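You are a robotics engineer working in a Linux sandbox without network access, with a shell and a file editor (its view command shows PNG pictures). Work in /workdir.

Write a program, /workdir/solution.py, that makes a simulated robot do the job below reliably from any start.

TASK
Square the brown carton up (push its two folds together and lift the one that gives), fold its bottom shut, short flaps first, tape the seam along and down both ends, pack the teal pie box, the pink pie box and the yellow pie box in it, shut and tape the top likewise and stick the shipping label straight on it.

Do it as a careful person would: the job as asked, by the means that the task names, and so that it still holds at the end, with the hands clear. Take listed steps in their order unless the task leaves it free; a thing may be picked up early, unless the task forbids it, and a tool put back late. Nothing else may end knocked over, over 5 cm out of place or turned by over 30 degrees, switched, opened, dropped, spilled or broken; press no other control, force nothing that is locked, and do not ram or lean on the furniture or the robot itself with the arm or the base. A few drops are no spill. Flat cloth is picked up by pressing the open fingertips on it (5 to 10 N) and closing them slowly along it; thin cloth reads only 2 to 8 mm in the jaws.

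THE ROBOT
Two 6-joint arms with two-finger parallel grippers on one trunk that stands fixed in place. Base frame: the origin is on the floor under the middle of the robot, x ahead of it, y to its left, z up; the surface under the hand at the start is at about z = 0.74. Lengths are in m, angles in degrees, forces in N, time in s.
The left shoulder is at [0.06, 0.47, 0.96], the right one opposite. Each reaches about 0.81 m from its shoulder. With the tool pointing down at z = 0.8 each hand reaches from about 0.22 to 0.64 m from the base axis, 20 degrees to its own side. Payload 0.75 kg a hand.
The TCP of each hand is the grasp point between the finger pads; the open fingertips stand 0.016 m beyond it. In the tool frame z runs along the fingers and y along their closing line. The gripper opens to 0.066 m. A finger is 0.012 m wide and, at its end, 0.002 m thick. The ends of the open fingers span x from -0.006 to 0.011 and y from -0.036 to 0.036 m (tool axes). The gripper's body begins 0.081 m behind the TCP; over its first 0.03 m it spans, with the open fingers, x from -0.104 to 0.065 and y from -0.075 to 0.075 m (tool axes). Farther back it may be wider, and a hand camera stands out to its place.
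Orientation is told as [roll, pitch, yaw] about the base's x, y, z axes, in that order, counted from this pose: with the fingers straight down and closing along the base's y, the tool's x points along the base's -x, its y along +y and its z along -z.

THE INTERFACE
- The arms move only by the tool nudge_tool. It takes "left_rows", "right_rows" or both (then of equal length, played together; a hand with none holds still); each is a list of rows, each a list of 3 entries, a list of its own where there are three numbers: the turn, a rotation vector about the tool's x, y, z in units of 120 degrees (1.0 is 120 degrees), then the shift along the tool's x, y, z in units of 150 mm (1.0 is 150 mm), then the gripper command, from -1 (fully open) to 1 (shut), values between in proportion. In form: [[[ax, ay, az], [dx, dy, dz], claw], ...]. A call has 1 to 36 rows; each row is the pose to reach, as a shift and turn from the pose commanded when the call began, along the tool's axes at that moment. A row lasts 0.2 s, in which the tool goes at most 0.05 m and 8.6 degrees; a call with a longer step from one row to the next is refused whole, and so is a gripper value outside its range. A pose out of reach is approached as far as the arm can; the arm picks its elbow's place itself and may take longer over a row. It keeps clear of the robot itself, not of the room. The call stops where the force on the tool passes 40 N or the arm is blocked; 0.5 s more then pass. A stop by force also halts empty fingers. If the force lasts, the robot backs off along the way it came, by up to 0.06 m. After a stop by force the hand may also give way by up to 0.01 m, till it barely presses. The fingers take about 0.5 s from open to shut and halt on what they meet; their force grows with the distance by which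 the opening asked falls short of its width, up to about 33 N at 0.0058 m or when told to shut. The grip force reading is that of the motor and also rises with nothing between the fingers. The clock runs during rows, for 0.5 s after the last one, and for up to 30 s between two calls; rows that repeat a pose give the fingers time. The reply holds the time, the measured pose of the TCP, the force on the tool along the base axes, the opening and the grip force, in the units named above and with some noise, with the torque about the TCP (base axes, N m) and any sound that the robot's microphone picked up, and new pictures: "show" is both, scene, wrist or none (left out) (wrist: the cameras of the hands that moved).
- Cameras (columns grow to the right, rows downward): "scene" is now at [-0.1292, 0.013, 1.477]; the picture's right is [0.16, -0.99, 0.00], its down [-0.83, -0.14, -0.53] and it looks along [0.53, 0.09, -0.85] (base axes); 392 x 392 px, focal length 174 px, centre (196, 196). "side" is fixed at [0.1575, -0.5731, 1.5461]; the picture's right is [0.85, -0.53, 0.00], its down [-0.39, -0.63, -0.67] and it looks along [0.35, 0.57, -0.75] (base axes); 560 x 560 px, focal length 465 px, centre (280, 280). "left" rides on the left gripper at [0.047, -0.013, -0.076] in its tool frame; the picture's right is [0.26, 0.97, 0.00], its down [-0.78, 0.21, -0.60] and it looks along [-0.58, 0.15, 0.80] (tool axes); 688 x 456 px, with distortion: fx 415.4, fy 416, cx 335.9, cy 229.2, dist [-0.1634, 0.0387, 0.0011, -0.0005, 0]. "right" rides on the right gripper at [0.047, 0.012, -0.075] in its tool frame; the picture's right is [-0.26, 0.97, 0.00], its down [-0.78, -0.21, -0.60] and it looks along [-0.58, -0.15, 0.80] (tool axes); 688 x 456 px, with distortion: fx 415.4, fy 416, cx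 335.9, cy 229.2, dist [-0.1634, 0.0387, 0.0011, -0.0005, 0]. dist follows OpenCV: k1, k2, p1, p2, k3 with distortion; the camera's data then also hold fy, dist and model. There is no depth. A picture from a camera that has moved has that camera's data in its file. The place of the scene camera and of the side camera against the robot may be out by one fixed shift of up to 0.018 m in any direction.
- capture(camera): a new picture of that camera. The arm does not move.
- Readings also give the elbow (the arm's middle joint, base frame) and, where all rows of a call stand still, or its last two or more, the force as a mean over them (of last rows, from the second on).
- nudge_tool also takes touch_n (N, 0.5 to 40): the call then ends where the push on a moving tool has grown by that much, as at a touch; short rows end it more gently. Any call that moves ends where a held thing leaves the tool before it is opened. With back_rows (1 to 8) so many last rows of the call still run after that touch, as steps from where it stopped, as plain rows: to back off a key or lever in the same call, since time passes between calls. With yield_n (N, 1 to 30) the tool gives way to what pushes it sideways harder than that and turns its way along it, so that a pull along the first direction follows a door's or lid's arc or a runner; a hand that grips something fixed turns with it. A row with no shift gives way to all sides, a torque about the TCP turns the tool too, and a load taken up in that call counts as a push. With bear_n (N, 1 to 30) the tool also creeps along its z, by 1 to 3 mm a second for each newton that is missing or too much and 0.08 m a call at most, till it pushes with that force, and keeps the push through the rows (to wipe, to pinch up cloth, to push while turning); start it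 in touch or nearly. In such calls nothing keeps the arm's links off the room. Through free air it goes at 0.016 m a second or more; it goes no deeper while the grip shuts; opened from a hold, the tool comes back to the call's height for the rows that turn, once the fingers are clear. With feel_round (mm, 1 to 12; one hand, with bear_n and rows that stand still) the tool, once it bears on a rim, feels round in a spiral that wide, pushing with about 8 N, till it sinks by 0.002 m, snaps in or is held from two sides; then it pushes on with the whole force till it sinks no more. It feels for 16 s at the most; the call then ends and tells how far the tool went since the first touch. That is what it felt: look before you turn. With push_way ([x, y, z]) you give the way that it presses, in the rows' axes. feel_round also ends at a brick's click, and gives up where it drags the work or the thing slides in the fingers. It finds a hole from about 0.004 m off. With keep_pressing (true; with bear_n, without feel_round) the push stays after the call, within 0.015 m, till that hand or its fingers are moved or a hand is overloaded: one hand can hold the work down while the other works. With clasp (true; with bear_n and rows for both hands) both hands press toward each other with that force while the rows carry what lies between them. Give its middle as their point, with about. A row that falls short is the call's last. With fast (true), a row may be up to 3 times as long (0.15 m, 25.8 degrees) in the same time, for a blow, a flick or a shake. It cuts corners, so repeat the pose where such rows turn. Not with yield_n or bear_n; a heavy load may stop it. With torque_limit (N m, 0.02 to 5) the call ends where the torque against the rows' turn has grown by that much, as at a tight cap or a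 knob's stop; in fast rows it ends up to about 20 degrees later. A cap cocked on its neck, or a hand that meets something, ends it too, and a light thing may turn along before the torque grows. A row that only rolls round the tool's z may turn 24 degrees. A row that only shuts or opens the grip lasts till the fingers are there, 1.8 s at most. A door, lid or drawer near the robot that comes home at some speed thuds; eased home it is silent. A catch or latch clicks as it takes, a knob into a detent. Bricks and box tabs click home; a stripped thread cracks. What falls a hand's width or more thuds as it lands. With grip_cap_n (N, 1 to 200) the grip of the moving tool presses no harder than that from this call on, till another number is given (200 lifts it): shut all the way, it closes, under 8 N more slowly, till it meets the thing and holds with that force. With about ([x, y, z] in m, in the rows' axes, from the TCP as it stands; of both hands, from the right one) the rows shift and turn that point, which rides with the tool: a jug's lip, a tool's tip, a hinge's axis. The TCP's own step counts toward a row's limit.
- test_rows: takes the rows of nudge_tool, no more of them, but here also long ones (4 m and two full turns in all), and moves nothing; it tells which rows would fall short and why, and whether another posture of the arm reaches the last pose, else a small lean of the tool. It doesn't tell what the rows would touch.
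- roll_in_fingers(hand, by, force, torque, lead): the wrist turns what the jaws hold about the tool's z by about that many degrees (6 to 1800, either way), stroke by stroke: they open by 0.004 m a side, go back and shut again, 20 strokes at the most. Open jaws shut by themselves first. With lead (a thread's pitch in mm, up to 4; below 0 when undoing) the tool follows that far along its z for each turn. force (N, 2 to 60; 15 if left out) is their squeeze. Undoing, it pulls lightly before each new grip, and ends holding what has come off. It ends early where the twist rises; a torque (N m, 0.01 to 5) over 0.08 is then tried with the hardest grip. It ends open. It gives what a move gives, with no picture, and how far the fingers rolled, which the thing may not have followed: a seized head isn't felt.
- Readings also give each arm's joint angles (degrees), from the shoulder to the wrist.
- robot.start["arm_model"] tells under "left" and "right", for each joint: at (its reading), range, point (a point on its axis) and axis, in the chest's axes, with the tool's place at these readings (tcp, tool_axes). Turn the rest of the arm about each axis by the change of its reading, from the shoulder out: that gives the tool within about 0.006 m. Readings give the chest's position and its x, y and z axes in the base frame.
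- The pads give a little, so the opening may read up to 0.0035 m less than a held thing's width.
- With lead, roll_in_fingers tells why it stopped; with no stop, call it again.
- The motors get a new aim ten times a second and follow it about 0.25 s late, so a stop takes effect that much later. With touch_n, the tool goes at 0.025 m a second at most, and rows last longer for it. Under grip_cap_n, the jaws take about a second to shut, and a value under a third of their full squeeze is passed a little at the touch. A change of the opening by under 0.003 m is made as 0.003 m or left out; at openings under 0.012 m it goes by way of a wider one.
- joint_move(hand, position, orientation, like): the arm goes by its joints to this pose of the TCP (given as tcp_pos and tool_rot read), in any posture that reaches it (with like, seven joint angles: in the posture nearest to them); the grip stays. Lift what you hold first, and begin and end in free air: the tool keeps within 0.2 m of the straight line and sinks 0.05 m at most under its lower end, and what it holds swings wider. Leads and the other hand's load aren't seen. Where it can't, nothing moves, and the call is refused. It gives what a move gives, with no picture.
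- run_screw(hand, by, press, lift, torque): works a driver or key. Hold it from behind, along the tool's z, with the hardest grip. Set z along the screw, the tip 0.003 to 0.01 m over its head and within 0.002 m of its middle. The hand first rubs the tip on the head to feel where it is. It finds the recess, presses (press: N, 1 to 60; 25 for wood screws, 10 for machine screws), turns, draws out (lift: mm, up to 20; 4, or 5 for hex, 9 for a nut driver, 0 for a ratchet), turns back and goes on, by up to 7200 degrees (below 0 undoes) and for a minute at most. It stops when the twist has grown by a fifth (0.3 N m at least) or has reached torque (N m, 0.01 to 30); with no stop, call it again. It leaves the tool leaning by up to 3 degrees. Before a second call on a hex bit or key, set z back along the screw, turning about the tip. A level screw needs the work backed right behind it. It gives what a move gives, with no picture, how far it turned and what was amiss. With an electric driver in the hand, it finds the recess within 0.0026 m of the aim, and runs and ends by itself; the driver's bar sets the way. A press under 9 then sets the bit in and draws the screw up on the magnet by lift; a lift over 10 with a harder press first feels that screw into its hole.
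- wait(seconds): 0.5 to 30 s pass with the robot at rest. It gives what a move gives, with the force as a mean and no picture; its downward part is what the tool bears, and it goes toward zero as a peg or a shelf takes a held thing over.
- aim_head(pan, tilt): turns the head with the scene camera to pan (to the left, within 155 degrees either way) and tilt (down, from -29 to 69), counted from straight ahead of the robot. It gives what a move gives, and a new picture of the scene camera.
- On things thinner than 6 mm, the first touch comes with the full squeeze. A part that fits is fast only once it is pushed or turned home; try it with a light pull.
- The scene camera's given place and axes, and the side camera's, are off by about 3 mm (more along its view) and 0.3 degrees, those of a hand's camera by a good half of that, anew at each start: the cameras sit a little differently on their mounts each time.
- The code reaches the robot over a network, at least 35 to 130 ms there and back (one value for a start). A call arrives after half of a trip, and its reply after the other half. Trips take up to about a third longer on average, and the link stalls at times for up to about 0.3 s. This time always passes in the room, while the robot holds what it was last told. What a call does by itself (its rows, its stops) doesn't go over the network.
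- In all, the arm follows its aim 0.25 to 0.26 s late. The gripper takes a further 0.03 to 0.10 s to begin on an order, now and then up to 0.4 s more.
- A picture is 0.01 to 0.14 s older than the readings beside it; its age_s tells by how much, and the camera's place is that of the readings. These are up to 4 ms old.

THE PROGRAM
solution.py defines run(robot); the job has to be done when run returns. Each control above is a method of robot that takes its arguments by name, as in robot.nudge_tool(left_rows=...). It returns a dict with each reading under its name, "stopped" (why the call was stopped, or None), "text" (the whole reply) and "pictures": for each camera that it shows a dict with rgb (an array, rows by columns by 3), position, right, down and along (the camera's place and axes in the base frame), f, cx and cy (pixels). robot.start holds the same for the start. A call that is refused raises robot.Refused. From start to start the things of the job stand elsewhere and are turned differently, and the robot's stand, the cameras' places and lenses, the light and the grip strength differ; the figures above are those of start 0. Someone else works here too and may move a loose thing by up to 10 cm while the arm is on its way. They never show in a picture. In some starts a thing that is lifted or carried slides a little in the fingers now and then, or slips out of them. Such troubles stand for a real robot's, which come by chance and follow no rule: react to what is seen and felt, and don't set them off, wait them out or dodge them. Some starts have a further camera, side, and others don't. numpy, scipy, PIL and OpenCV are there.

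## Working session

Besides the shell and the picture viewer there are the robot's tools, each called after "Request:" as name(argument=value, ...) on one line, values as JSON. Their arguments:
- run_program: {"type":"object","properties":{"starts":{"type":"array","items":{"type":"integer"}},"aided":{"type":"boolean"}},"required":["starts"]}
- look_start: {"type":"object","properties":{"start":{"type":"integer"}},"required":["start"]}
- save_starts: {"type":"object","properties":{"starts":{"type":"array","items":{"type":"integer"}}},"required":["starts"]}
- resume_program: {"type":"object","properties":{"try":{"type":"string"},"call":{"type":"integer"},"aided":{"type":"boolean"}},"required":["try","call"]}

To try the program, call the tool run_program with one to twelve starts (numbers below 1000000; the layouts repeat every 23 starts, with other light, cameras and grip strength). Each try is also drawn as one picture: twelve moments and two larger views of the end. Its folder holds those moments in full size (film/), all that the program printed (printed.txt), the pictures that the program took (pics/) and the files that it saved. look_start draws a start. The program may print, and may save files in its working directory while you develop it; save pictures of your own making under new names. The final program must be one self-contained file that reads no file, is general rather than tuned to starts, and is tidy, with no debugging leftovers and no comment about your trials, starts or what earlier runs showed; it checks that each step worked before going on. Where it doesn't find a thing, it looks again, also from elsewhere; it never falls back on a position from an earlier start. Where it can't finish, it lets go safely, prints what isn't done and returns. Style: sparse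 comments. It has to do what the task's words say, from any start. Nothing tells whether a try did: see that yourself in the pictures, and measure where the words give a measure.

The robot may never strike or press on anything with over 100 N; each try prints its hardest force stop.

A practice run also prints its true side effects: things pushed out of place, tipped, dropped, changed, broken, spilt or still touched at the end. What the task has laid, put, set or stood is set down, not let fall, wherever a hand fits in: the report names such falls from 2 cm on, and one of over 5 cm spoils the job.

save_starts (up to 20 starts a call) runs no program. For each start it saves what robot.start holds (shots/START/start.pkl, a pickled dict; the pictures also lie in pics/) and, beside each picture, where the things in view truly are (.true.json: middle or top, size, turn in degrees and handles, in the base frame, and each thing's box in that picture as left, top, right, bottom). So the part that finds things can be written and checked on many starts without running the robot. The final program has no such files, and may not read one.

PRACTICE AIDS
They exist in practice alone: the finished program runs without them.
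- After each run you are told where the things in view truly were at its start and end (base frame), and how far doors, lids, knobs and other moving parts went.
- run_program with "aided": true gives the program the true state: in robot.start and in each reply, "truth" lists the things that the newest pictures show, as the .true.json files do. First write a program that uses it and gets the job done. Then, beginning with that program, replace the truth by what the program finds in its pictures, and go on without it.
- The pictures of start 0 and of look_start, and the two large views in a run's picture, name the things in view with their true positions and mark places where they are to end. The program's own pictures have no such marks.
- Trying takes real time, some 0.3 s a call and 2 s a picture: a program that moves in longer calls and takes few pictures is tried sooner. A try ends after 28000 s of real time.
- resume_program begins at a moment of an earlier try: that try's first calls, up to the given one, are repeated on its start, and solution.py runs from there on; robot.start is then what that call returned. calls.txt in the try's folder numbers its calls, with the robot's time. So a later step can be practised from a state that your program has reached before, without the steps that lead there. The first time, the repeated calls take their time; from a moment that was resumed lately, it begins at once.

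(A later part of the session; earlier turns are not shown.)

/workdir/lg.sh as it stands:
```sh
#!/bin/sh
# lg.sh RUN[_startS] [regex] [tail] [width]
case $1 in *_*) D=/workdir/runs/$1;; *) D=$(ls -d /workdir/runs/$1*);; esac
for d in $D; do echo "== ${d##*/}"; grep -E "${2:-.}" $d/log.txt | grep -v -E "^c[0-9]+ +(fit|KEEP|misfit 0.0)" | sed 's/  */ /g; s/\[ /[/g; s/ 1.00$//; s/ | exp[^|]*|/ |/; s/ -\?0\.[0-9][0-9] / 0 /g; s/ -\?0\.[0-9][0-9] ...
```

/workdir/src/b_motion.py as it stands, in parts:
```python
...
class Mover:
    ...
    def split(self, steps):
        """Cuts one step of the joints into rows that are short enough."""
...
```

Request:
run_program(starts=[26,27,30,32,33,39,45,29], aided=true)

```text
start 26: the program ran to its end; ended at 1197 s after 712 calls; force stops 0; side effects: none; picture: runs/088_start26/film.png
truly, at the start (base frame, m): brown carton middle [0.476, -0.087, 0.742], turned -95.0 degrees; pie box middle [0.41, 0.128, 0.762], turned -12.0 degrees; brown carton inside top [0.432, -0.083, 0.818], turned -95.0 degrees; pie box middle [0.426, 0.206, 0.762], turned -12.0 degrees; pie box middle [0.443, 0.284, 0.762], turned -12.0 degrees; shipping label middle [0.652, 0.129, 0.815], turned -71.0 degrees; order tray middle [0.426, 0.206, 0.745], turned -102.0 degrees; brown carton left bottom flap middle [0.394, -0.05, 0.748], turned to 0.0 degrees (shut 90.0, open 0.0); brown carton front bottom flap middle [0.388, -0.08, 0.742], turned to 0.0 degrees (shut 90.0, open 0.0); brown carton back bottom flap middle [0.375, -0.229, 0.751], turned to 0.0 degrees (shut 90.0, open 0.0); brown carton left wall middle [0.479, -0.057, 0.748], turned to 2.0 degrees (shut 90.0, open 0.0); brown carton right bottom flap middle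 [0.377, -0.259, 0.744], turned to -0.0 degrees (shut 90.0, open 0.0); label feeder middle [0.676, 0.137, 0.777], turned -71.0 degrees; brown carton back wall middle [0.464, -0.236, 0.751], turned to 178.0 degrees (shut 90.0, open 0.0); brown carton left top flap middle [0.563, -0.064, 0.748], turned to 0.0 degrees (shut 90.0, open 0.0); brown carton right wall middle [0.461, -0.266, 0.744], turned to 2.0 degrees (shut 90.0, open 0.0)
truly, at the end (base frame, m): brown carton middle [0.359, -0.182, 0.792], turned 149.0 degrees; pie box middle [0.457, -0.156, 0.765], turned -125.0 degrees; brown carton inside top [0.398, -0.116, 0.748], turned 149.0 degrees; pie box middle [0.328, -0.076, 0.765], turned -116.0 degrees; pie box middle [0.39, -0.118, 0.762], turned -119.0 degrees; shipping label middle [0.413, -0.084, 0.845], turned -121.0 degrees; red tape gun middle [0.549, -0.51, 0.775], turned -12.0 degrees; brown carton front top flap middle [0.379, -0.15, 0.843], turned to 90.2 degrees (shut 90.0, open 0.0); tool tray middle [0.55, -0.493, 0.745], turned -99.0 degrees; brown carton left top flap middle [0.454, -0.151, 0.839], turned to 90.0 degrees (shut 90.0, open 0.0); brown carton left wall middle [0.487, -0.169, 0.792], turned to 87.4 degrees (shut 90.0, open 0.0); order tray middle [0.426, 0.206, 0.745], turned -102.0 degrees; brown carton back top flap middle [0.412, -0.08, 0.843], turned to 90.3 degrees (shut 90.0, open 0.0); brown carton right top flap middle [0.337, -0.078, 0.839], turned to 90.0 degrees (shut 90.0, open 0.0)
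truly, parts that move: brown carton left bottom flap turns from 90 (shut) to 0 (open) degrees: 0 at the start, -0.3 to 128.2 on the way, 89.7 at the end; brown carton front bottom flap turns from 90 (shut) to 0 (open) degrees: 0 at the start, -1.1 to 90.3 on the way, 90 at the end; brown carton back bottom flap turns from 90 (shut) to 0 (open) degrees: 0 at the start, -1.6 to 90.3 on the way, 90 at the end; brown carton left wall turns from 90 (shut) to 0 (open) degrees: 2 at the start, 2 to 124.1 on the way, 87.4 at the end; brown carton right bottom flap turns from 90 (shut) to 0 (open) degrees: -0 at the start, -0 to 108.6 on the way, 89.7 at the end; brown carton back wall turns from 90 (shut) to 0 (open) degrees: 178 at the start, 55.9 to 178 on the way, 92.6 at the end; brown carton left top flap turns from 90 (shut) to 0 (open) degrees: 0 at the start, 0 to 126 on the way, 90 at the end; brown carton right wall turns from 90 (shut) to 0 (open) degrees: 2 at the start, 2 to 124.1 on the way, 87.4 at the end
The carton is packed, taped and labelled.

start 27: the program ran to its end; ended at 308 s after 200 calls; force stops 5, the hardest at 41 N; side effects: none; picture: runs/088_start27/film.png
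truly, at the start (base frame, m): brown carton middle [0.461, -0.075, 0.742], turned -87.0 degrees; pie box middle [0.454, 0.265, 0.762], turned 175.0 degrees; brown carton inside top [0.417, -0.078, 0.818], turned -87.0 degrees; pie box middle [0.447, 0.185, 0.762], turned 175.0 degrees; pie box middle [0.441, 0.106, 0.762], turned 175.0 degrees; shipping label middle [0.625, 0.059, 0.815], turned -72.0 degrees; brown carton left bottom flap middle [0.375, -0.05, 0.748], turned to 0.0 degrees (shut 90.0, open 0.0); brown carton front bottom flap middle [0.373, -0.081, 0.742], turned to 0.0 degrees (shut 90.0, open 0.0); brown carton left wall middle [0.459, -0.045, 0.748], turned to 2.0 degrees (shut 90.0, open 0.0); brown carton back bottom flap middle [0.381, -0.23, 0.751], turned to 0.0 degrees (shut 90.0, open 0.0); brown carton right bottom flap middle [0.387, -0.26, 0.744], turned to -0.0 degrees (shut 90.0, open 0.0); order tray middle [0.447, 0.185, 0.745], turned 85.0 degrees; brown carton back wall middle [0.47, -0.225, 0.751], turned to 178.0 degrees (shut 90.0, open 0.0); brown carton left top flap middle [0.544, -0.04, 0.748], turned to 0.0 degrees (shut 90.0, open 0.0); brown carton right wall middle [0.472, -0.255, 0.744], turned to 2.0 degrees (shut 90.0, open 0.0); brown carton front top flap middle [0.55, -0.07, 0.742], turned to 0.0 degrees (shut 90.0, open 0.0)
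truly, at the end (base frame, m): brown carton middle [0.483, -0.123, 0.742], turned -88.0 degrees; pie box middle [0.454, 0.265, 0.762], turned 175.0 degrees; brown carton inside top [0.438, -0.124, 0.818], turned -88.0 degrees; pie box middle [0.447, 0.185, 0.762], turned 175.0 degrees; pie box middle [0.441, 0.106, 0.762], turned 175.0 degrees; shipping label middle [0.625, 0.059, 0.815], turned -72.0 degrees; red tape gun middle [0.461, -0.51, 0.773], turned -24.0 degrees; tool tray middle [0.458, -0.506, 0.745], turned -110.0 degrees; brown carton right bottom flap middle [0.403, -0.305, 0.744], turned to -0.0 degrees (shut 90.0, open 0.0); brown carton back bottom flap middle [0.398, -0.275, 0.751], turned to 0.0 degrees (shut 90.0, open 0.0); brown carton right wall middle [0.488, -0.303, 0.744], turned to 2.0 degrees (shut 90.0, open 0.0); brown carton back wall middle [0.487, -0.273, 0.751], turned to 178.0 degrees (shut 90.0, open 0.0); brown carton right top flap middle [0.573, -0.3, 0.744], turned to -0.0 degrees (shut 90.0, open 0.0); order tray middle [0.447, 0.185, 0.745], turned 85.0 degrees; brown carton back top flap middle [0.576, -0.27, 0.751], turned to 0.0 degrees (shut 90.0, open 0.0)
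truly, parts that move: brown carton left bottom flap turns from 90 (shut) to 0 (open) degrees: 0 at the start, 0 to 0 on the way, 0 at the end; brown carton front bottom flap turns from 90 (shut) to 0 (open) degrees: 0 at the start, 0 to 0 on the way, 0 at the end; brown carton left wall turns from 90 (shut) to 0 (open) degrees: 2 at the start, 2 to 2 on the way, 2 at the end; brown carton back bottom flap turns from 90 (shut) to 0 (open) degrees: 0 at the start, 0 to 0 on the way, 0 at the end; brown carton right bottom flap turns from 90 (shut) to 0 (open) degrees: -0 at the start, -0 to -0 on the way, -0 at the end; brown carton back wall turns from 90 (shut) to 0 (open) degrees: 178 at the start, 178 to 178 on the way, 178 at the end; brown carton left top flap turns from 90 (shut) to 0 (open) degrees: 0 at the start, 0 to 0 on the way, 0 at the end; brown carton right wall turns from 90 (shut) to 0 (open) degrees: 2 at the start, 2 to 2 on the way, 2 at the end
Trouble: a move was stopped: stopped in row 8 (right hand): the force on the tool passed its limit at 40 N (the readings are from after the stop); the commanded pose is now the measured one.
Trouble: a move was stopped: stopped in row 9 (right hand): the force on the tool passed its limit at 40 N (the readings are from after the stop); the commanded pose is now the measured one.
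Trouble: a move was stopped: stopped in row 8 (right hand): the force on the tool passed its limit at 40 N (the readings are from after the stop); the commanded pose is now the measured one.
Trouble: a move was stopped: stopped in row 9 (right hand): the force on the tool passed its limit at 40 N (the readings are from after the stop); the commanded pose is now the measured one.
Trouble: a move was stopped: stopped in row 8 (right hand): the force on the tool passed its limit at 41 N (the readings are from after the stop); the commanded pose is now the measured one.
Not done: square the carton up, shut and tape its bottom; stand the carton on its bottom; pack the pie boxes; shut and tape the top; stick the label on.

start 30: the program ran to its end; ended at 1226 s after 760 calls; force stops 1, the hardest at 40 N; side effects: none; picture: runs/088_start30/film.png
truly, at the start (base frame, m): brown carton middle [0.441, -0.059, 0.742], turned -82.0 degrees; pie box middle [0.406, 0.134, 0.762], turned -4.0 degrees; brown carton inside top [0.397, -0.065, 0.818], turned -82.0 degrees; pie box middle [0.412, 0.213, 0.762], turned -4.0 degrees; pie box middle [0.418, 0.293, 0.762], turned -4.0 degrees; shipping label middle [0.645, 0.194, 0.815], turned -70.0 degrees; order tray middle [0.412, 0.213, 0.745], turned -94.0 degrees; brown carton left bottom flap middle [0.353, -0.041, 0.748], turned to 0.0 degrees (shut 90.0, open 0.0); brown carton front bottom flap middle [0.353, -0.072, 0.742], turned to 0.0 degrees (shut 90.0, open 0.0); brown carton left wall middle [0.437, -0.029, 0.748], turned to 2.0 degrees (shut 90.0, open 0.0); brown carton back bottom flap middle [0.375, -0.22, 0.751], turned to 0.0 degrees (shut 90.0, open 0.0); brown carton right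 bottom flap middle [0.383, -0.249, 0.744], turned to -0.0 degrees (shut 90.0, open 0.0); brown carton back wall middle [0.463, -0.208, 0.751], turned to 178.0 degrees (shut 90.0, open 0.0); brown carton left top flap middle [0.521, -0.017, 0.748], turned to 0.0 degrees (shut 90.0, open 0.0); label feeder middle [0.669, 0.203, 0.777], turned -70.0 degrees; brown carton right wall middle [0.467, -0.238, 0.744], turned to 2.0 degrees (shut 90.0, open 0.0)
truly, at the end (base frame, m): brown carton middle [0.364, -0.184, 0.792], turned 153.0 degrees; shipping label middle [0.41, -0.083, 0.845], turned -117.0 degrees; red tape gun middle [0.493, -0.52, 0.773], turned -24.0 degrees; tool tray middle [0.484, -0.504, 0.745], turned -111.0 degrees; brown carton front top flap middle [0.382, -0.15, 0.843], turned to 90.2 degrees (shut 90.0, open 0.0); brown carton left top flap middle [0.457, -0.147, 0.839], turned to 90.0 degrees (shut 90.0, open 0.0); order tray middle [0.412, 0.213, 0.745], turned -94.0 degrees; brown carton left wall middle [0.492, -0.163, 0.792], turned to 87.4 degrees (shut 90.0, open 0.0); brown carton right top flap middle [0.336, -0.081, 0.839], turned to 90.0 degrees (shut 90.0, open 0.0); brown carton back top flap middle [0.412, -0.079, 0.843], turned to 90.3 degrees (shut 90.0, open 0.0)
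truly, parts that move: brown carton left bottom flap turns from 90 (shut) to 0 (open) degrees: 0 at the start, 0 to 124.2 on the way, 89.7 at the end; brown carton front bottom flap turns from 90 (shut) to 0 (open) degrees: 0 at the start, -0.9 to 90.3 on the way, 90 at the end; brown carton left wall turns from 90 (shut) to 0 (open) degrees: 2 at the start, 2 to 124.2 on the way, 87.4 at the end; brown carton back bottom flap turns from 90 (shut) to 0 (open) degrees: 0 at the start, -1.7 to 90.3 on the way, 90 at the end; brown carton right bottom flap turns from 90 (shut) to 0 (open) degrees: -0 at the start, -0 to 105.7 on the way, 89.7 at the end; brown carton back wall turns from 90 (shut) to 0 (open) degrees: 178 at the start, 55.8 to 178 on the way, 92.6 at the end; brown carton left top flap turns from 90 (shut) to 0 (open) degrees: 0 at the start, 0 to 125 on the way, 90 at the end; brown carton right wall turns from 90 (shut) to 0 (open) degrees: 2 at the start, 2 to 124.2 on the way, 87.4 at the end
Trouble: a move was stopped: stopped in row 5 (left hand): the force on the tool passed its limit at 40 N (the readings are from after the stop); the commanded pose is now the measured one.
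Trouble: a hand met something on its way.
The carton is packed, taped and labelled.

start 32: the program ran to its end; ended at 1235 s after 738 calls; force stops 0; side effects: none; picture: runs/088_start32/film.png
truly, at the start (base frame, m): brown carton middle [0.429, -0.1, 0.742], turned -103.0 degrees; pie box middle [0.448, 0.114, 0.762], turned -2.0 degrees; brown carton inside top [0.386, -0.09, 0.818], turned -103.0 degrees; pie box middle [0.451, 0.194, 0.762], turned -2.0 degrees; pie box middle [0.453, 0.274, 0.762], turned -2.0 degrees; shipping label middle [0.67, 0.162, 0.815], turned -119.0 degrees; brown carton left bottom flap middle [0.353, -0.052, 0.748], turned to 0.0 degrees (shut 90.0, open 0.0); brown carton front bottom flap middle [0.343, -0.08, 0.742], turned to 0.0 degrees (shut 90.0, open 0.0); brown carton back bottom flap middle [0.309, -0.226, 0.751], turned to 0.0 degrees (shut 90.0, open 0.0); brown carton left wall middle [0.436, -0.071, 0.748], turned to 2.0 degrees (shut 90.0, open 0.0); brown carton back wall middle [0.395, -0.246, 0.751], turned to 178.0 degrees (shut 90.0, open 0.0); order tray middle [0.451, 0.194, 0.745], turned -92.0 degrees; brown carton right bottom flap middle [0.306, -0.257, 0.744], turned to -0.0 degrees (shut 90.0, open 0.0); brown carton right wall middle [0.389, -0.276, 0.744], turned to 2.0 degrees (shut 90.0, open 0.0); brown carton left top flap middle [0.519, -0.09, 0.748], turned to 0.0 degrees (shut 90.0, open 0.0); brown carton front top flap middle [0.516, -0.12, 0.742], turned to 0.0 degrees (shut 90.0, open 0.0)
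truly, at the end (base frame, m): brown carton middle [0.372, -0.181, 0.792], turned 153.0 degrees; pie box middle [0.469, -0.146, 0.765], turned -117.0 degrees; brown carton inside top [0.407, -0.113, 0.748], turned 153.0 degrees; shipping label middle [0.42, -0.08, 0.845], turned -117.0 degrees; red tape gun middle [0.543, -0.505, 0.775], turned -16.0 degrees; tool tray middle [0.528, -0.482, 0.745], turned -103.0 degrees; brown carton front top flap middle [0.39, -0.147, 0.843], turned to 90.2 degrees (shut 90.0, open 0.0); brown carton left top flap middle [0.465, -0.144, 0.839], turned to 90.0 degrees (shut 90.0, open 0.0); brown carton left wall middle [0.5, -0.16, 0.792], turned to 87.4 degrees (shut 90.0, open 0.0); order tray middle [0.451, 0.194, 0.745], turned -92.0 degrees; brown carton right top flap middle [0.344, -0.078, 0.839], turned to 90.0 degrees (shut 90.0, open 0.0); brown carton back top flap middle [0.419, -0.075, 0.843], turned to 90.3 degrees (shut 90.0, open 0.0)
truly, parts that move: brown carton left bottom flap turns from 90 (shut) to 0 (open) degrees: 0 at the start, -0.2 to 120.7 on the way, 89.7 at the end; brown carton front bottom flap turns from 90 (shut) to 0 (open) degrees: 0 at the start, -0.3 to 90.3 on the way, 90 at the end; brown carton back bottom flap turns from 90 (shut) to 0 (open) degrees: 0 at the start, -2.2 to 90.3 on the way, 90 at the end; brown carton left wall turns from 90 (shut) to 0 (open) degrees: 2 at the start, 2 to 125.2 on the way, 87.4 at the end; brown carton back wall turns from 90 (shut) to 0 (open) degrees: 178 at the start, 54.8 to 178 on the way, 92.6 at the end; brown carton right bottom flap turns from 90 (shut) to 0 (open) degrees: -0 at the start, -0 to 106.3 on the way, 89.7 at the end; brown carton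 right wall turns from 90 (shut) to 0 (open) degrees: 2 at the start, 2 to 125.2 on the way, 87.4 at the end; brown carton left top flap turns from 90 (shut) to 0 (open) degrees: 0 at the start, 0 to 123.9 on the way, 90 at the end
Trouble: the teal pie box has been moved.
The carton is packed, taped and labelled.

start 33: the program ran to its end; ended at 1247 s after 744 calls; force stops 0; side effects: none; picture: runs/088_start33/film.png
truly, at the start (base frame, m): brown carton middle [0.374, -0.115, 0.742], turned -76.0 degrees; pie box middle [0.364, 0.15, 0.762], turned -26.0 degrees; brown carton inside top [0.331, -0.126, 0.818], turned -76.0 degrees; pie box middle [0.4, 0.222, 0.762], turned -26.0 degrees; pie box middle [0.435, 0.294, 0.762], turned -26.0 degrees; shipping label middle [0.609, 0.12, 0.815], turned -102.0 degrees; order tray middle [0.4, 0.222, 0.745], turned -116.0 degrees; brown carton left bottom flap middle [0.285, -0.106, 0.748], turned to 0.0 degrees (shut 90.0, open 0.0); brown carton front bottom flap middle [0.288, -0.137, 0.742], turned to 0.0 degrees (shut 90.0, open 0.0); brown carton left wall middle [0.367, -0.086, 0.748], turned to 2.0 degrees (shut 90.0, open 0.0); label feeder middle [0.635, 0.115, 0.777], turned -102.0 degrees; brown carton left top flap middle [0.449, -0.065, 0.748], turned to 0.0 degrees (shut 90.0, open 0.0); brown carton back bottom flap middle [0.325, -0.282, 0.751], turned to 0.0 degrees (shut 90.0, open 0.0); brown carton front top flap middle [0.46, -0.093, 0.742], turned to 0.0 degrees (shut 90.0, open 0.0); brown carton back wall middle [0.411, -0.26, 0.751], turned to 178.0 degrees (shut 90.0, open 0.0); brown carton back top flap middle [0.497, -0.238, 0.751], turned to 0.0 degrees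 (shut 90.0, open 0.0)
truly, at the end (base frame, m): brown carton middle [0.374, -0.184, 0.792], turned 155.0 degrees; pie box middle [0.466, -0.149, 0.765], turned -114.0 degrees; brown carton inside top [0.407, -0.115, 0.748], turned 155.0 degrees; shipping label middle [0.42, -0.082, 0.845], turned -115.0 degrees; red tape gun middle [0.536, -0.541, 0.773], turned 1.0 degrees; brown carton front top flap middle [0.39, -0.15, 0.843], turned to 90.2 degrees (shut 90.0, open 0.0); tool tray middle [0.518, -0.541, 0.745], turned -87.0 degrees; brown carton left top flap middle [0.465, -0.144, 0.839], turned to 90.0 degrees (shut 90.0, open 0.0); order tray middle [0.4, 0.222, 0.745], turned -116.0 degrees; brown carton left wall middle [0.501, -0.159, 0.792], turned to 87.4 degrees (shut 90.0, open 0.0); brown carton right top flap middle [0.342, -0.083, 0.839], turned to 90.0 degrees (shut 90.0, open 0.0); brown carton back top flap middle [0.417, -0.077, 0.843], turned to 90.3 degrees (shut 90.0, open 0.0)
truly, parts that move: brown carton left bottom flap turns from 90 (shut) to 0 (open) degrees: 0 at the start, -0.1 to 124.5 on the way, 89.7 at the end; brown carton front bottom flap turns from 90 (shut) to 0 (open) degrees: 0 at the start, -1.5 to 90.3 on the way, 90 at the end; brown carton left wall turns from 90 (shut) to 0 (open) degrees: 2 at the start, 2 to 122.9 on the way, 87.4 at the end; brown carton left top flap turns from 90 (shut) to 0 (open) degrees: 0 at the start, 0 to 125.2 on the way, 90 at the end; brown carton back bottom flap turns from 90 (shut) to 0 (open) degrees: 0 at the start, -1.6 to 90.3 on the way, 90 at the end; brown carton front top flap turns from 90 (shut) to 0 (open) degrees: 0 at the start, -50.3 to 90.4 on the way, 90.2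 at the end; brown carton back wall turns from 90 (shut) to 0 (open) degrees: 178 at the start, 57.1 to 178 on the way, 92.6 at the end; brown carton back top flap turns from 90 (shut) to 0 (open) degrees: 0 at the start, -5.6 to 90.3 on the way, 90.3 at the end
Trouble: the pink pie box has been moved.
The carton is packed, taped and labelled.

start 39: the program ran to its end; ended at 1216 s after 688 calls; force stops 0; side effects: none; picture: runs/088_start39/film.png
truly, at the start (base frame, m): brown carton middle [0.477, -0.13, 0.742], turned -89.0 degrees; pie box middle [0.314, 0.187, 0.762], turned -101.0 degrees; brown carton inside top [0.433, -0.13, 0.818], turned -89.0 degrees; pie box middle [0.392, 0.172, 0.762], turned -101.0 degrees; pie box middle [0.471, 0.158, 0.762], turned -101.0 degrees; shipping label middle [0.607, 0.113, 0.815], turned -108.0 degrees; brown carton left bottom flap middle [0.392, -0.101, 0.748], turned to 0.0 degrees (shut 90.0, open 0.0); brown carton front bottom flap middle [0.389, -0.131, 0.742], turned to 0.0 degrees (shut 90.0, open 0.0); brown carton left wall middle [0.477, -0.1, 0.748], turned to 2.0 degrees (shut 90.0, open 0.0); order tray middle [0.392, 0.172, 0.745], turned 169.0 degrees; brown carton back bottom flap middle [0.39, -0.281, 0.751], turned to 0.0 degrees (shut 90.0, open 0.0); brown carton left top flap middle [0.562, -0.099, 0.748], turned to 0.0 degrees (shut 90.0, open 0.0); brown carton front top flap middle [0.566, -0.129, 0.742], turned to 0.0 degrees (shut 90.0, open 0.0); brown carton back wall middle [0.479, -0.28, 0.751], turned to 178.0 degrees (shut 90.0, open 0.0); brown carton right bottom flap middle [0.395, -0.311, 0.744], turned to -0.0 degrees (shut 90.0, open 0.0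); brown carton right wall middle [0.479, -0.31, 0.744], turned to 2.0 degrees (shut 90.0, open 0.0)
truly, at the end (base frame, m): brown carton middle [0.361, -0.181, 0.792], turned 151.0 degrees; pie box middle [0.459, -0.147, 0.765], turned -114.0 degrees; brown carton inside top [0.399, -0.114, 0.748], turned 151.0 degrees; pie box middle [0.329, -0.078, 0.765], turned -114.0 degrees; pie box middle [0.393, -0.114, 0.762], turned -119.0 degrees; shipping label middle [0.411, -0.082, 0.845], turned -119.0 degrees; red tape gun middle [0.442, -0.553, 0.773], turned -21.0 degrees; tool tray middle [0.445, -0.54, 0.745], turned -109.0 degrees; brown carton front top flap middle [0.38, -0.148, 0.843], turned to 90.2 degrees (shut 90.0, open 0.0); brown carton left top flap middle [0.455, -0.147, 0.839], turned to 90.0 degrees (shut 90.0, open 0.0); brown carton left wall middle [0.489, -0.164, 0.792], turned to 87.4 degrees (shut 90.0, open 0.0); order tray middle [0.392, 0.172, 0.745], turned 169.0 degrees; brown carton right top flap middle [0.336, -0.078, 0.839], turned to 90.0 degrees (shut 90.0, open 0.0); brown carton back top flap middle [0.412, -0.077, 0.843], turned to 90.3 degrees (shut 90.0, open 0.0)
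truly, parts that move: brown carton left bottom flap turns from 90 (shut) to 0 (open) degrees: 0 at the start, 0 to 127.9 on the way, 89.7 at the end; brown carton front bottom flap turns from 90 (shut) to 0 (open) degrees: 0 at the start, -1.7 to 90.3 on the way, 90 at the end; brown carton left wall turns from 90 (shut) to 0 (open) degrees: 2 at the start, 2 to 123.8 on the way, 87.4 at the end; brown carton back bottom flap turns from 90 (shut) to 0 (open) degrees: 0 at the start, -1.7 to 90.3 on the way, 90 at the end; brown carton left top flap turns from 90 (shut) to 0 (open) degrees: 0 at the start, 0 to 125.8 on the way, 90 at the end; brown carton front top flap turns from 90 (shut) to 0 (open) degrees: 0 at the start, -50.1 to 90.3 on the way, 90.2 at the end; brown carton back wall turns from 90 (shut) to 0 (open) degrees: 178 at the start, 56.2 to 178 on the way, 92.6 at the end; brown carton right bottom flap turns from 90 (shut) to 0 (open) degrees: -0 at the start, -0 to 108.2 on the way, 89.7 at the end
The carton is packed, taped and labelled.

start 45: the program ran to its end; ended at 1269 s after 752 calls; force stops 0; side effects: none; picture: runs/088_start45/film.png
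truly, at the start (base frame, m): brown carton middle [0.465, -0.065, 0.742], turned -90.0 degrees; pie box middle [0.43, 0.125, 0.762], turned 0.0 degrees; brown carton inside top [0.42, -0.065, 0.818], turned -90.0 degrees; pie box middle [0.43, 0.205, 0.762], turned 0.0 degrees; pie box middle [0.43, 0.285, 0.762], turned 0.0 degrees; shipping label middle [0.62, 0.16, 0.815], turned -90.0 degrees; brown carton left bottom flap middle [0.38, -0.035, 0.748], turned to 0.0 degrees (shut 90.0, open 0.0); brown carton front bottom flap middle [0.376, -0.065, 0.742], turned to 0.0 degrees (shut 90.0, open 0.0); brown carton back bottom flap middle [0.376, -0.215, 0.751], turned to 0.0 degrees (shut 90.0, open 0.0); brown carton left wall middle [0.465, -0.035, 0.748], turned to 2.0 degrees (shut 90.0, open 0.0); brown carton back wall middle [0.465, -0.215, 0.751], turned to 178.0 degrees (shut 90.0, open 0.0); brown carton left top flap middle [0.55, -0.035, 0.748], turned to 0.0 degrees (shut 90.0, open 0.0); brown carton front top flap middle [0.554, -0.065, 0.742], turned to 0.0 degrees (shut 90.0, open 0.0); order tray middle [0.43, 0.205, 0.745], turned -90.0 degrees; brown carton back top flap middle [0.554, -0.215, 0.751], turned to 0.0 degrees (shut 90.0, open 0.0); label feeder middle [0.646, 0.16, 0.777], turned -90.0 degrees
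truly, at the end (base frame, m): brown carton middle [0.374, -0.187, 0.792], turned 153.0 degrees; pie box middle [0.47, -0.155, 0.765], turned 59.0 degrees; brown carton inside top [0.409, -0.118, 0.748], turned 153.0 degrees; pie box middle [0.338, -0.085, 0.765], turned 68.0 degrees; shipping label middle [0.42, -0.086, 0.845], turned -117.0 degrees; red tape gun middle [0.525, -0.462, 0.773], turned -1.0 degrees; tool tray middle [0.507, -0.471, 0.745], turned -90.0 degrees; brown carton front top flap middle [0.391, -0.153, 0.843], turned to 90.2 degrees (shut 90.0, open 0.0); brown carton left top flap middle [0.466, -0.15, 0.839], turned to 90.0 degrees (shut 90.0, open 0.0); order tray middle [0.43, 0.205, 0.745], turned -90.0 degrees; brown carton left wall middle [0.501, -0.165, 0.792], turned to 87.4 degrees (shut 90.0, open 0.0); brown carton right top flap middle [0.345, -0.084, 0.839], turned to 90.0 degrees (shut 90.0, open 0.0); brown carton back top flap middle [0.42, -0.081, 0.843], turned to 90.3 degrees (shut 90.0, open 0.0)
truly, parts that move: brown carton left bottom flap turns from 90 (shut) to 0 (open) degrees: 0 at the start, 0 to 126.3 on the way, 89.7 at the end; brown carton front bottom flap turns from 90 (shut) to 0 (open) degrees: 0 at the start, -1 to 90.3 on the way, 90 at the end; brown carton back bottom flap turns from 90 (shut) to 0 (open) degrees: 0 at the start, -1.6 to 90.3 on the way, 90 at the end; brown carton left wall turns from 90 (shut) to 0 (open) degrees: 2 at the start, 2 to 124.3 on the way, 87.4 at the end; brown carton back wall turns from 90 (shut) to 0 (open) degrees: 178 at the start, 55.7 to 178 on the way, 92.6 at the end; brown carton left top flap turns from 90 (shut) to 0 (open) degrees: 0 at the start, 0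 to 126.1 on the way, 90 at the end; brown carton front top flap turns from 90 (shut) to 0 (open) degrees: 0 at the start, -50.9 to 90.3 on the way, 90.2 at the end; brown carton back top flap turns from 90 (shut) to 0 (open) degrees: 0 at the start, -2 to 90.3 on the way, 90.3 at the end
Trouble: a move was stopped: stopped in row 1 (left hand): the held thing left the tool; the commanded pose is now the measured one.
The carton is packed, taped and labelled.

start 29: the program ran to its end; ended at 1216 s after 704 calls; force stops 0; side effects: none; picture: runs/088_start29/film.png
truly, at the start (base frame, m): brown carton middle [0.451, -0.12, 0.742], turned -81.0 degrees; pie box middle [0.379, 0.225, 0.762], turned -95.0 degrees; brown carton inside top [0.407, -0.127, 0.818], turned -81.0 degrees; pie box middle [0.459, 0.218, 0.762], turned -95.0 degrees; pie box middle [0.538, 0.211, 0.762], turned -95.0 degrees; shipping label middle [0.663, 0.181, 0.815], turned -102.0 degrees; order tray middle [0.459, 0.218, 0.745], turned 175.0 degrees; brown carton left bottom flap middle [0.363, -0.103, 0.748], turned to 0.0 degrees (shut 90.0, open 0.0); brown carton front bottom flap middle [0.364, -0.134, 0.742], turned to 0.0 degrees (shut 90.0, open 0.0); brown carton left wall middle [0.447, -0.09, 0.748], turned to 2.0 degrees (shut 90.0, open 0.0); label feeder middle [0.689, 0.176, 0.777], turned -102.0 degrees; brown carton back bottom flap middle [0.387, -0.282, 0.751], turned to 0.0 degrees (shut 90.0, open 0.0); brown carton left top flap middle [0.53, -0.077, 0.748], turned to 0.0 degrees (shut 90.0, open 0.0); brown carton right bottom flap middle [0.396, -0.311, 0.744], turned to -0.0 degrees (shut 90.0, open 0.0); brown carton front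 top flap middle [0.539, -0.106, 0.742], turned to 0.0 degrees (shut 90.0, open 0.0); brown carton back wall middle [0.475, -0.268, 0.751], turned to 178.0 degrees (shut 90.0, open 0.0)
truly, at the end (base frame, m): brown carton middle [0.353, -0.186, 0.792], turned 151.0 degrees; pie box middle [0.45, -0.154, 0.765], turned -120.0 degrees; brown carton inside top [0.39, -0.119, 0.748], turned 151.0 degrees; pie box middle [0.321, -0.079, 0.765], turned -115.0 degrees; pie box middle [0.386, -0.116, 0.762], turned -119.0 degrees; shipping label middle [0.404, -0.089, 0.845], turned -119.0 degrees; red tape gun middle [0.546, -0.527, 0.775], turned -12.0 degrees; brown carton front top flap middle [0.371, -0.153, 0.843], turned to 90.2 degrees (shut 90.0, open 0.0); tool tray middle [0.537, -0.51, 0.745], turned -98.0 degrees; brown carton left top flap middle [0.447, -0.152, 0.839], turned to 90.0 degrees (shut 90.0, open 0.0); order tray middle [0.459, 0.218, 0.745], turned 175.0 degrees; brown carton left wall middle [0.481, -0.169, 0.792], turned to 87.4 degrees (shut 90.0, open 0.0); brown carton right top flap middle [0.328, -0.083, 0.839], turned to 90.0 degrees (shut 90.0, open 0.0); brown carton back top flap middle [0.403, -0.082, 0.843], turned to 90.3 degrees (shut 90.0, open 0.0)
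truly, parts that move: brown carton left bottom flap turns from 90 (shut) to 0 (open) degrees: 0 at the start, -0.1 to 127.2 on the way, 89.7 at the end; brown carton front bottom flap turns from 90 (shut) to 0 (open) degrees: 0 at the start, 0 to 90.3 on the way, 90 at the end; brown carton left wall turns from 90 (shut) to 0 (open) degrees: 2 at the start, 2 to 125.1 on the way, 87.4 at the end; brown carton back bottom flap turns from 90 (shut) to 0 (open) degrees: 0 at the start, -1.6 to 90.3 on the way, 90 at the end; brown carton left top flap turns from 90 (shut) to 0 (open) degrees: 0 at the start, 0 to 125.3 on the way, 90 at the end; brown carton right bottom flap turns from 90 (shut) to 0 (open) degrees: -0 at the start, -0 to 107.5 on the way, 89.7 at the end; brown carton front top flap turns from 90 (shut) to 0 (open) degrees: 0 at the start, -50.2 to 90.3 on the way, 90.2 at the end; brown carton back wall turns from 90 (shut) to 0 (open) degrees: 178 at the start, 54.9 to 178 on the way, 92.6 at the end
The carton is packed, taped and labelled.
```

```bash
cd /workdir; ./lg.sh 088 '^c[0-9]+ TROUBLE' 3 220 | sed 's/the force on the tool passed its limit//; s/(the reading//; s/a move was stopped//' ; ./lg.sh 088_start27 'look|touch' 40 150 | head -6;  awk '$1>=72 && $1<=92' runs/088_start27/moves.txt | cut -c1-185; sed -n 120,241p src/h_square.py
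```

```text
== 088_start26
== 088_start27
c137 TROUBLE square_up : row 8 (right hand):  at 40 N  [1510, 1439, 2576]
c162 TROUBLE square_up : row 9 (right hand):  at 40 N  [1510, 1439, 2576]
c187 TROUBLE square_up : row 8 (right hand):  at 41 N  [1510, 1439, 2576]
== 088_start29
== 088_start30
c644 TROUBLE stick_label : row 5 (left hand):  at 40 N s [2414, 2349]
c669 TROUBLE stick_label a hand met something on its way [2414, 2350]
== 088_start32
c388 TROUBLE open_for_packing the teal pie box has been moved [2305, 2262, 2222]
== 088_start33
c432 TROUBLE open_for_packing the pink pie box has been moved [2305, 2262, 2222]
== 088_start39
== 088_start45
c434 TROUBLE open_for_packing : row 1 (left hand): the held thing left the tool[2305, 2275, 2284]
== 088_start27
c66 touch {'l': 0.0, 'r': -0.6}
c78 look square_up s0.98 | got 485 -117 -88 2 | true 486 -115 -88 2
c103 look square_up s0.98 | got 485 -117 -88 2 | true 486 -115 -88 2
c128 look square_up s0.98 | got 485 -117 -88 2 | true 486 -115 -88 2
c153 look square_up s0.98 | got 485 -117 -88 2 | true 486 -115 -88 2
72 [1042] l [0.4692, -0.0492, 0.7833] F[10.7, -13.2, -5.5] w0.0000 q52,58,52,0,41,-2 r [0.4807, -0.2906, 0.783] F[0.6, 0.1, -5.5] w0.0000 q24,30,106,-4,31,-6
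73 [1043] l [0.4695, -0.0498, 0.8313] F[0.5, -0.1, -6.0] w0.0000 q52,54,51,0,47,-2 r [0.4806, -0.2923, 0.8332] F[0.3, -1.2, -4.7] w0.0000 q24,23,105,-4,38,-5
74 [1030, 1089, 447] r [0.3863, -0.329, 1.0339] F[0.5, 0.2, -3.6] w0.0659 q24,-2,97,-1,82,-47
75 [1030, 1089, 447] l [0.4003, 0.0022, 0.9984] F[10.6, -13.4, 2.1] w0.0659 q51,35,52,8,76,-31
79 [1435, 1089, 447] l [0.3608, 0.061, 1.1134] F[3.8, -5.1, -0.2] w0.0659 q50,21,53,8,90,-30
80 [1435, 1089, 443] l [0.309, -0.1725, 1.2012] F[0.6, -0.6, 2.0] w0.0659 q66,28,60,66,12,-14
82 [1435, 1089, 447] l [0.281, -0.0424, 0.9651] F[1.4, -2.3, 2.2] w0.0659 q82,35,69,130,-73,0
83 [1435, 1089, 447] l [0.3034, -0.084, 0.845] F[-2.1, 12.9, 2.5] w0.0000 q80,54,56,128,-68,5
84 [1436, 1089, 447] r [0.3958, -0.4082, 0.8531] F[1.4, -0.7, 3.3] w0.0599 q-12,20,117,44,68,-49
86 [1438] l [0.3293, -0.0864, 0.7745] F[-3.9, 13.3, 4.5] w0.0000 q78,64,52,126,-64,8 r [0.3948, -0.3862, 0.7939] F[1.4, -0.3, 2.5] w0.0599 q-8,29,118,50,60,-56
87 [1036] l [0.3276, -0.084, 0.7517] F[-0.5, -1.0, 2.6] w0.0000 q78,66,51,126,-63,9 r [0.4006, -0.3848, 0.7869] F[0.3, 0.5, 3.0] w0.0599 q-8,31,118,52,58,-55
90 [1053] l [0.332, -0.0842, 0.7568] F[1.2, -5.0, 2.5] w0.0117 q78,66,51,125,-63,9
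91 [1053] l [0.3001, -0.0815, 0.7719] F[3.8, -15.4, -7.1] w0.0121 q80,62,56,126,-64,11
92 [1053] l [0.3, -0.0829, 0.851] F[1.0, -3.3, -5.2] w0.0121 q80,54,56,129,-69,4
    lifter = partial(beside, max((-0.065, -0.045, -0.025, -0.085), key=off_gun))

    def arc(angle):
        radius = np.interp(angle, (0, 30), (0.139, 0.13))
        return lifter(LONG + radius * cos(angle) + BOARD * sin(angle), radius * sin(angle) + BOARD * (1 - cos(angle)))

    def holding():
        return 0.0015 < bot.left.tip[2] - TABLE - 0.0015 - left[2] < 0.0062

    bot.travel('left', holder(-0.138, 0.07).back(0.03))
    bot.travel('right', lifter(0.38, 0.06).back(0.03))
    still_there(bot)
    bot.go(left=holder(-0.138, 0.02), right=lifter(0.38, 0.02))
    left, right = bot.touch(left=holder(-0.138, 0, -3 * Z), right=lifter(0.38, 0, -3 * Z))
    bot.go(step=0.005, hold=1, left=holder(-0.136, 0.0062).moved(left), right=lifter(0.38, 0, -1.5 * Z).moved(right))
    for away in (-0.13, -0.124, -0.118):
        bot.settle('left', within=0.001, tries=2)
        bot.go(step=0.002, hold=1, left=holder(away, 0.0062).moved(left))
    bot.go(step=0.002, hold=1, left=holder(-0.118, 0.003, flat.away - 8 * Z).moved(left))
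    need(holding(), 'the fingers missed the lower layer')
    bot.go(step=0.004, hold=1, right=lifter(0.348, 0, -1.5 * Z).moved(right))
    for angles in ((1, 15), (15, 40), (40, 127), (127, 50)):
        bot.follow(right=[aim.moved(right) for aim in sweep_of(arc, [(angle,) for angle in angles], 0.012)])
        need(holding(), 'the lower layer slipped away')
    bot.carton = flat.like(*flat.values[:3], 56)
    bot.go(left=bot.left.aim.pushing())
    bot.go(hold=2, left=bot.left.aim.up(0.005).opened(0.012))
    bot.withdraw(left=0.004 * Z - 0.026 * flat.away, right=0.05 * flat.along)
    look(bot, *HANDS)
    need(bot.carton.corner >= 45, 'the carton did not open')


def left_fold(carton, corner, along=0.0, lean=45):
    """The open fingers low on the left wall."""
    spot = carton.at(-0.016, 0.014 * cos(corner) / sin(corner) - 0.004 + along, 0.017)
    return tip(spot, carton.axes @ leaning(lean, -90, True), 0.06, x=-0.004)


def right_fold(carton, corner, down=0.0, push=0.0):
    """The fingers astride the upper right fold; they open with it, so that they don't wedge."""
    half = min(0.033, 0.041 * sin(corner / 2) + BOARD * cos(corner / 2))
    depth = (half * cos(corner / 2) - BOARD) / sin(corner / 2)
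    R = carton.axes @ leaning(90 - corner / 2, 90)
    fold = carton.at(0, LONG + SHORT * cos(corner), BOARD + SHORT * sin(corner))
    return tip(fold + R[:, 2] * depth, R, min(0.066, 2 * half + 0.005), push * R[:, 2] - down * Z)


def push_folds(bot):
    """Pushes the two folds together, then bends the creases on until the carton stays square."""
    carton = bot.carton
    shift = max(0, carton.at(0, 0, 0)[1] + 0.05)
    start = left_fold(carton, carton.corner, -0.016, 25 if shift > 0.03 else 45)
    bot.travel('left', start.up(0.09))
    still_there(bot)
    bot.go(step=0.02, left=start)
    bot.go(step=0.012, turn=3, hold=1, left=left_fold(carton, carton.corner, shift))
    bot.carton = carton.like(*carton.at(0, LONG / 2 + shift, 0)[:2])
    look(bot, 'right')
    carton = bot.carton
    need(carton.corner > 38, 'the carton sank back')
    start = right_fold(carton, carton.corner)
    bot.travel('right', start.back(0.06).up(0.02).opened(0.066))
    bot.go(right=start.back(0.04).opened(0.066))
    bot.go(step=0.01, right=start.opened(0.066), left=left_fold(carton, carton.corner))
    bot.go(hold=1, right=start)
    corners = np.linspace(min(carton.corner, 85), 92, 12)
    bot.follow(left=[left_fold(carton, corner) for corner in corners],
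               right=[right_fold(carton, corner, push=1.5) for corner in corners])
    bot.go(right=right_fold(carton, 92, 4))
    bot.withdraw(0.03, left=0.03 * Z - 0.04 * carton.along)
    bot.go(left=bot.left.aim.moved(0.1 * Z - 0.12 * carton.along - 0.08 * carton.away))
    bot.follow(right=[right_fold(carton, corner, np.interp(corner, (92, 130), (4, 1.5))) for corner in np.linspace(92, 142, 12)]
               + [right_fold(carton, corner, np.interp(corner, (92, 130), (0, 1))) for corner in np.linspace(142, 88, 12)])
    bot.carton = carton.like(*carton.values[:3], 76)
    bot.withdraw(0.03, right=0.04 * Z + 0.04 * carton.along)
    look(bot, *HANDS)
    need(bot.carton.corner >= 68, 'the carton did not stay square')


def square_up(bot):
    if isinstance(bot.carton, Standing):
        return
    if bot.carton.corner < 45:
        drag_flat(bot)
        lift_fold(bot)
    if bot.carton.corner < 68:
        if not near_to(bot.carton, flat_place(bot) - [0, 0.035, 0], (0.02, 0.06, 8)):
            slide(bot, flat_place(bot), lambda lying: hinge_pinch(*upper_hinge(lying)))
        push_folds(bot)


def upturned(bot):
    return max(0.405, bot.edge + 0.095), -0.125, 90


def turn_over(bot):
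    """Takes the carton by a bottom flap and stands it on its top flaps."""
    if isinstance(bot.carton, Standing):
        return
    lying = bot.carton
    standing = Standing(*upturned(bot), lying.corner, 0, 0, 0, 0, inverted=True)
    start, end, yaw = np.array(upper_hinge(lying)[:3]), standing.at(0, (SHORT + BOARD) / 2), lying.yaw + 180
    keys = [(*start, yaw, 0), (*start + 0.02 * Z, yaw, 0)]
    for turn in range(15, 91, 15):
        x, y, _ = start + (end - start) * (turn / 90) ** 2
        keys.append((x, y, TABLE + 0.017 + 0.156 * cos(turn) + 0.177 * sin(turn), yaw + (90 - yaw) * turn / 90, turn))
    path = sweep_of(hinge_pinch, keys)
    landing = sweep_of(hinge_pinch, [keys[-1], (*end + 0.01 * Z, 90, 92), (*end, 90, 90)], 0.005)
    bot.travel('left', AWAY['left'])
    pinch(bot, 'right', hinge_pinch(*keys[0]), path)
    bot.right.carry(0.8)
    try:
        bot.follow(right=path)
        bot.carton = standing
        bot.follow(right=landing)
    finally:
        bot.right.carry()
    let_go(bot, 'right')
    look(bot, *HANDS, also=[lying])
    need(isinstance(bot.carton, Standing), 'the carton did not stand up')
```

```bash
cd /workdir && sed -n 98,121p src/h_square.py; sed -n 86,91p runs/088_start27/calls.txt | cut -c1-200; for d in runs/088_start{26,30,32} runs/087_start4 runs/086_start4; do n=$(grep -m2 touch $d/log.txt | tail -1 | cut -d' ' -f1 | tr -d c); grep -E "^($n|$((n+1))) " $d/moves.txt | sed 's/.* r \[/r [/'; done;  grep -E "^(111|112|136|137) " runs/088_start27/moves.txt | sed 's/.* r \[/r [/'; python3 - <<'EOF'
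import cv2,glob,numpy as np
F=sorted(glob.glob('/workdir/runs/088_start27/pics/*_side.png'))[1]; G=F.replace('side','scene'); n=int(F.split('/')[-1][:3]); G=glob.glob('/workdir/runs/088_start27/pics/%03d_scene.png'%(n-1))[0]
cv2.imwrite('/tmp/m.png',np.hstack([cv2.imread(F),cv2.resize(cv2.imread(G)[120:320,180:380],(560,560))]))
EOF
```

```text
        paths = zip(*sweep_of(fingers, [start, end], 0.008))
        bot.follow(**{name: [aim.moved(offset) for aim in path] for name, offset, path in zip(spots, offsets, paths)})
        bot.settle(*spots, within=0.003, limit=0.04)
        bot.carton = Lying(*end, 2)
        bot.withdraw(0.05, **{name: 0.015 * Z for name in spots})
        look(bot, *HANDS)
    raise Trouble('the flat carton could not be slid into place')


def lift_fold(bot):
    """Holds the lower layer by the strip that sticks out from under the upper one, and lifts the right fold."""
    flat = bot.carton

    def holder(away, height, F=ZERO):
        return tip(flat.at(away, min(0.112, flat.y + 0.19), height + 0.0015), flat.axes @ leaning(48, -5, flip=-1), 0, F)

    def beside(away, along, height, F=ZERO):
        return tip(flat.at(away, along, height + 0.0015), flat.axes @ leaning(45, 90), 0.06, F, y=-0.03)

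    def off_gun(away):
        return min(0.012, clearance(bot.right.balls(bot.right.posture(beside(away, 0.38, 0))), bot.things['gun']))

    lifter = partial(beside, max((-0.065, -0.045, -0.025, -0.085), key=off_gun))

86 132.7 s nudge_tool
87 134.8 s nudge_tool
88 134.9 s capture
89 135.0 s capture
90 137.0 s nudge_tool
91 138.4 s nudge_tool
r [0.4311, -0.3453, 0.7762] F[-12.2, -3.4, 18.7] w0.0583 q-3,34,117,66,52,-50
r [0.431, -0.3451, 0.7773] F[0.0, -0.3, -1.9] w0.0592 q-3,33,117,66,52,-50
r [0.4131, -0.3387, 0.7709] F[-9.2, -3.3, 19.4] w0.0583 q-1,34,117,59,54,-53
r [0.4127, -0.3379, 0.7716] F[-1.8, -2.4, 1.9] w0.0594 q-1,34,117,59,54,-53
r [0.4536, -0.3431, 0.7714] F[-8.0, -3.3, 14.5] w0.0588 q-2,36,111,61,53,-46
r [0.4537, -0.3427, 0.7722] F[4.6, -0.5, -2.2] w0.0594 q-2,36,111,61,53,-46
r [0.4064, -0.3574, 0.771] F[-9.8, -1.3, 17.6] w0.0577 q-4,34,118,57,55,-57
r [0.4061, -0.3568, 0.7716] F[3.5, -0.4, -3.7] w0.0594 q-4,33,118,56,55,-57
r [0.4146, -0.3699, 0.7744] F[-11.7, -0.5, 27.6] w0.0588 q-6,34,116,54,56,-55
r [0.4138, -0.3695, 0.7749] F[1.8, 0.5, -1.4] w0.0591 q-6,34,116,54,57,-56
r [0.3949, -0.3854, 0.7923] F[0.0, 0.4, 3.5] w0.0599 q-8,30,119,50,59,-57
r [0.3998, -0.3838, 0.7877] F[0.7, 0.7, 2.0] w0.0599 q-8,31,118,52,58,-55
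r [0.3937, -0.3845, 0.7938] F[1.4, -1.6, 2.4] w0.0599 q-8,29,119,50,60,-56
r [0.3986, -0.3839, 0.7874] F[0.6, 0.8, 2.7] w0.0599 q-8,30,118,52,58,-55
```

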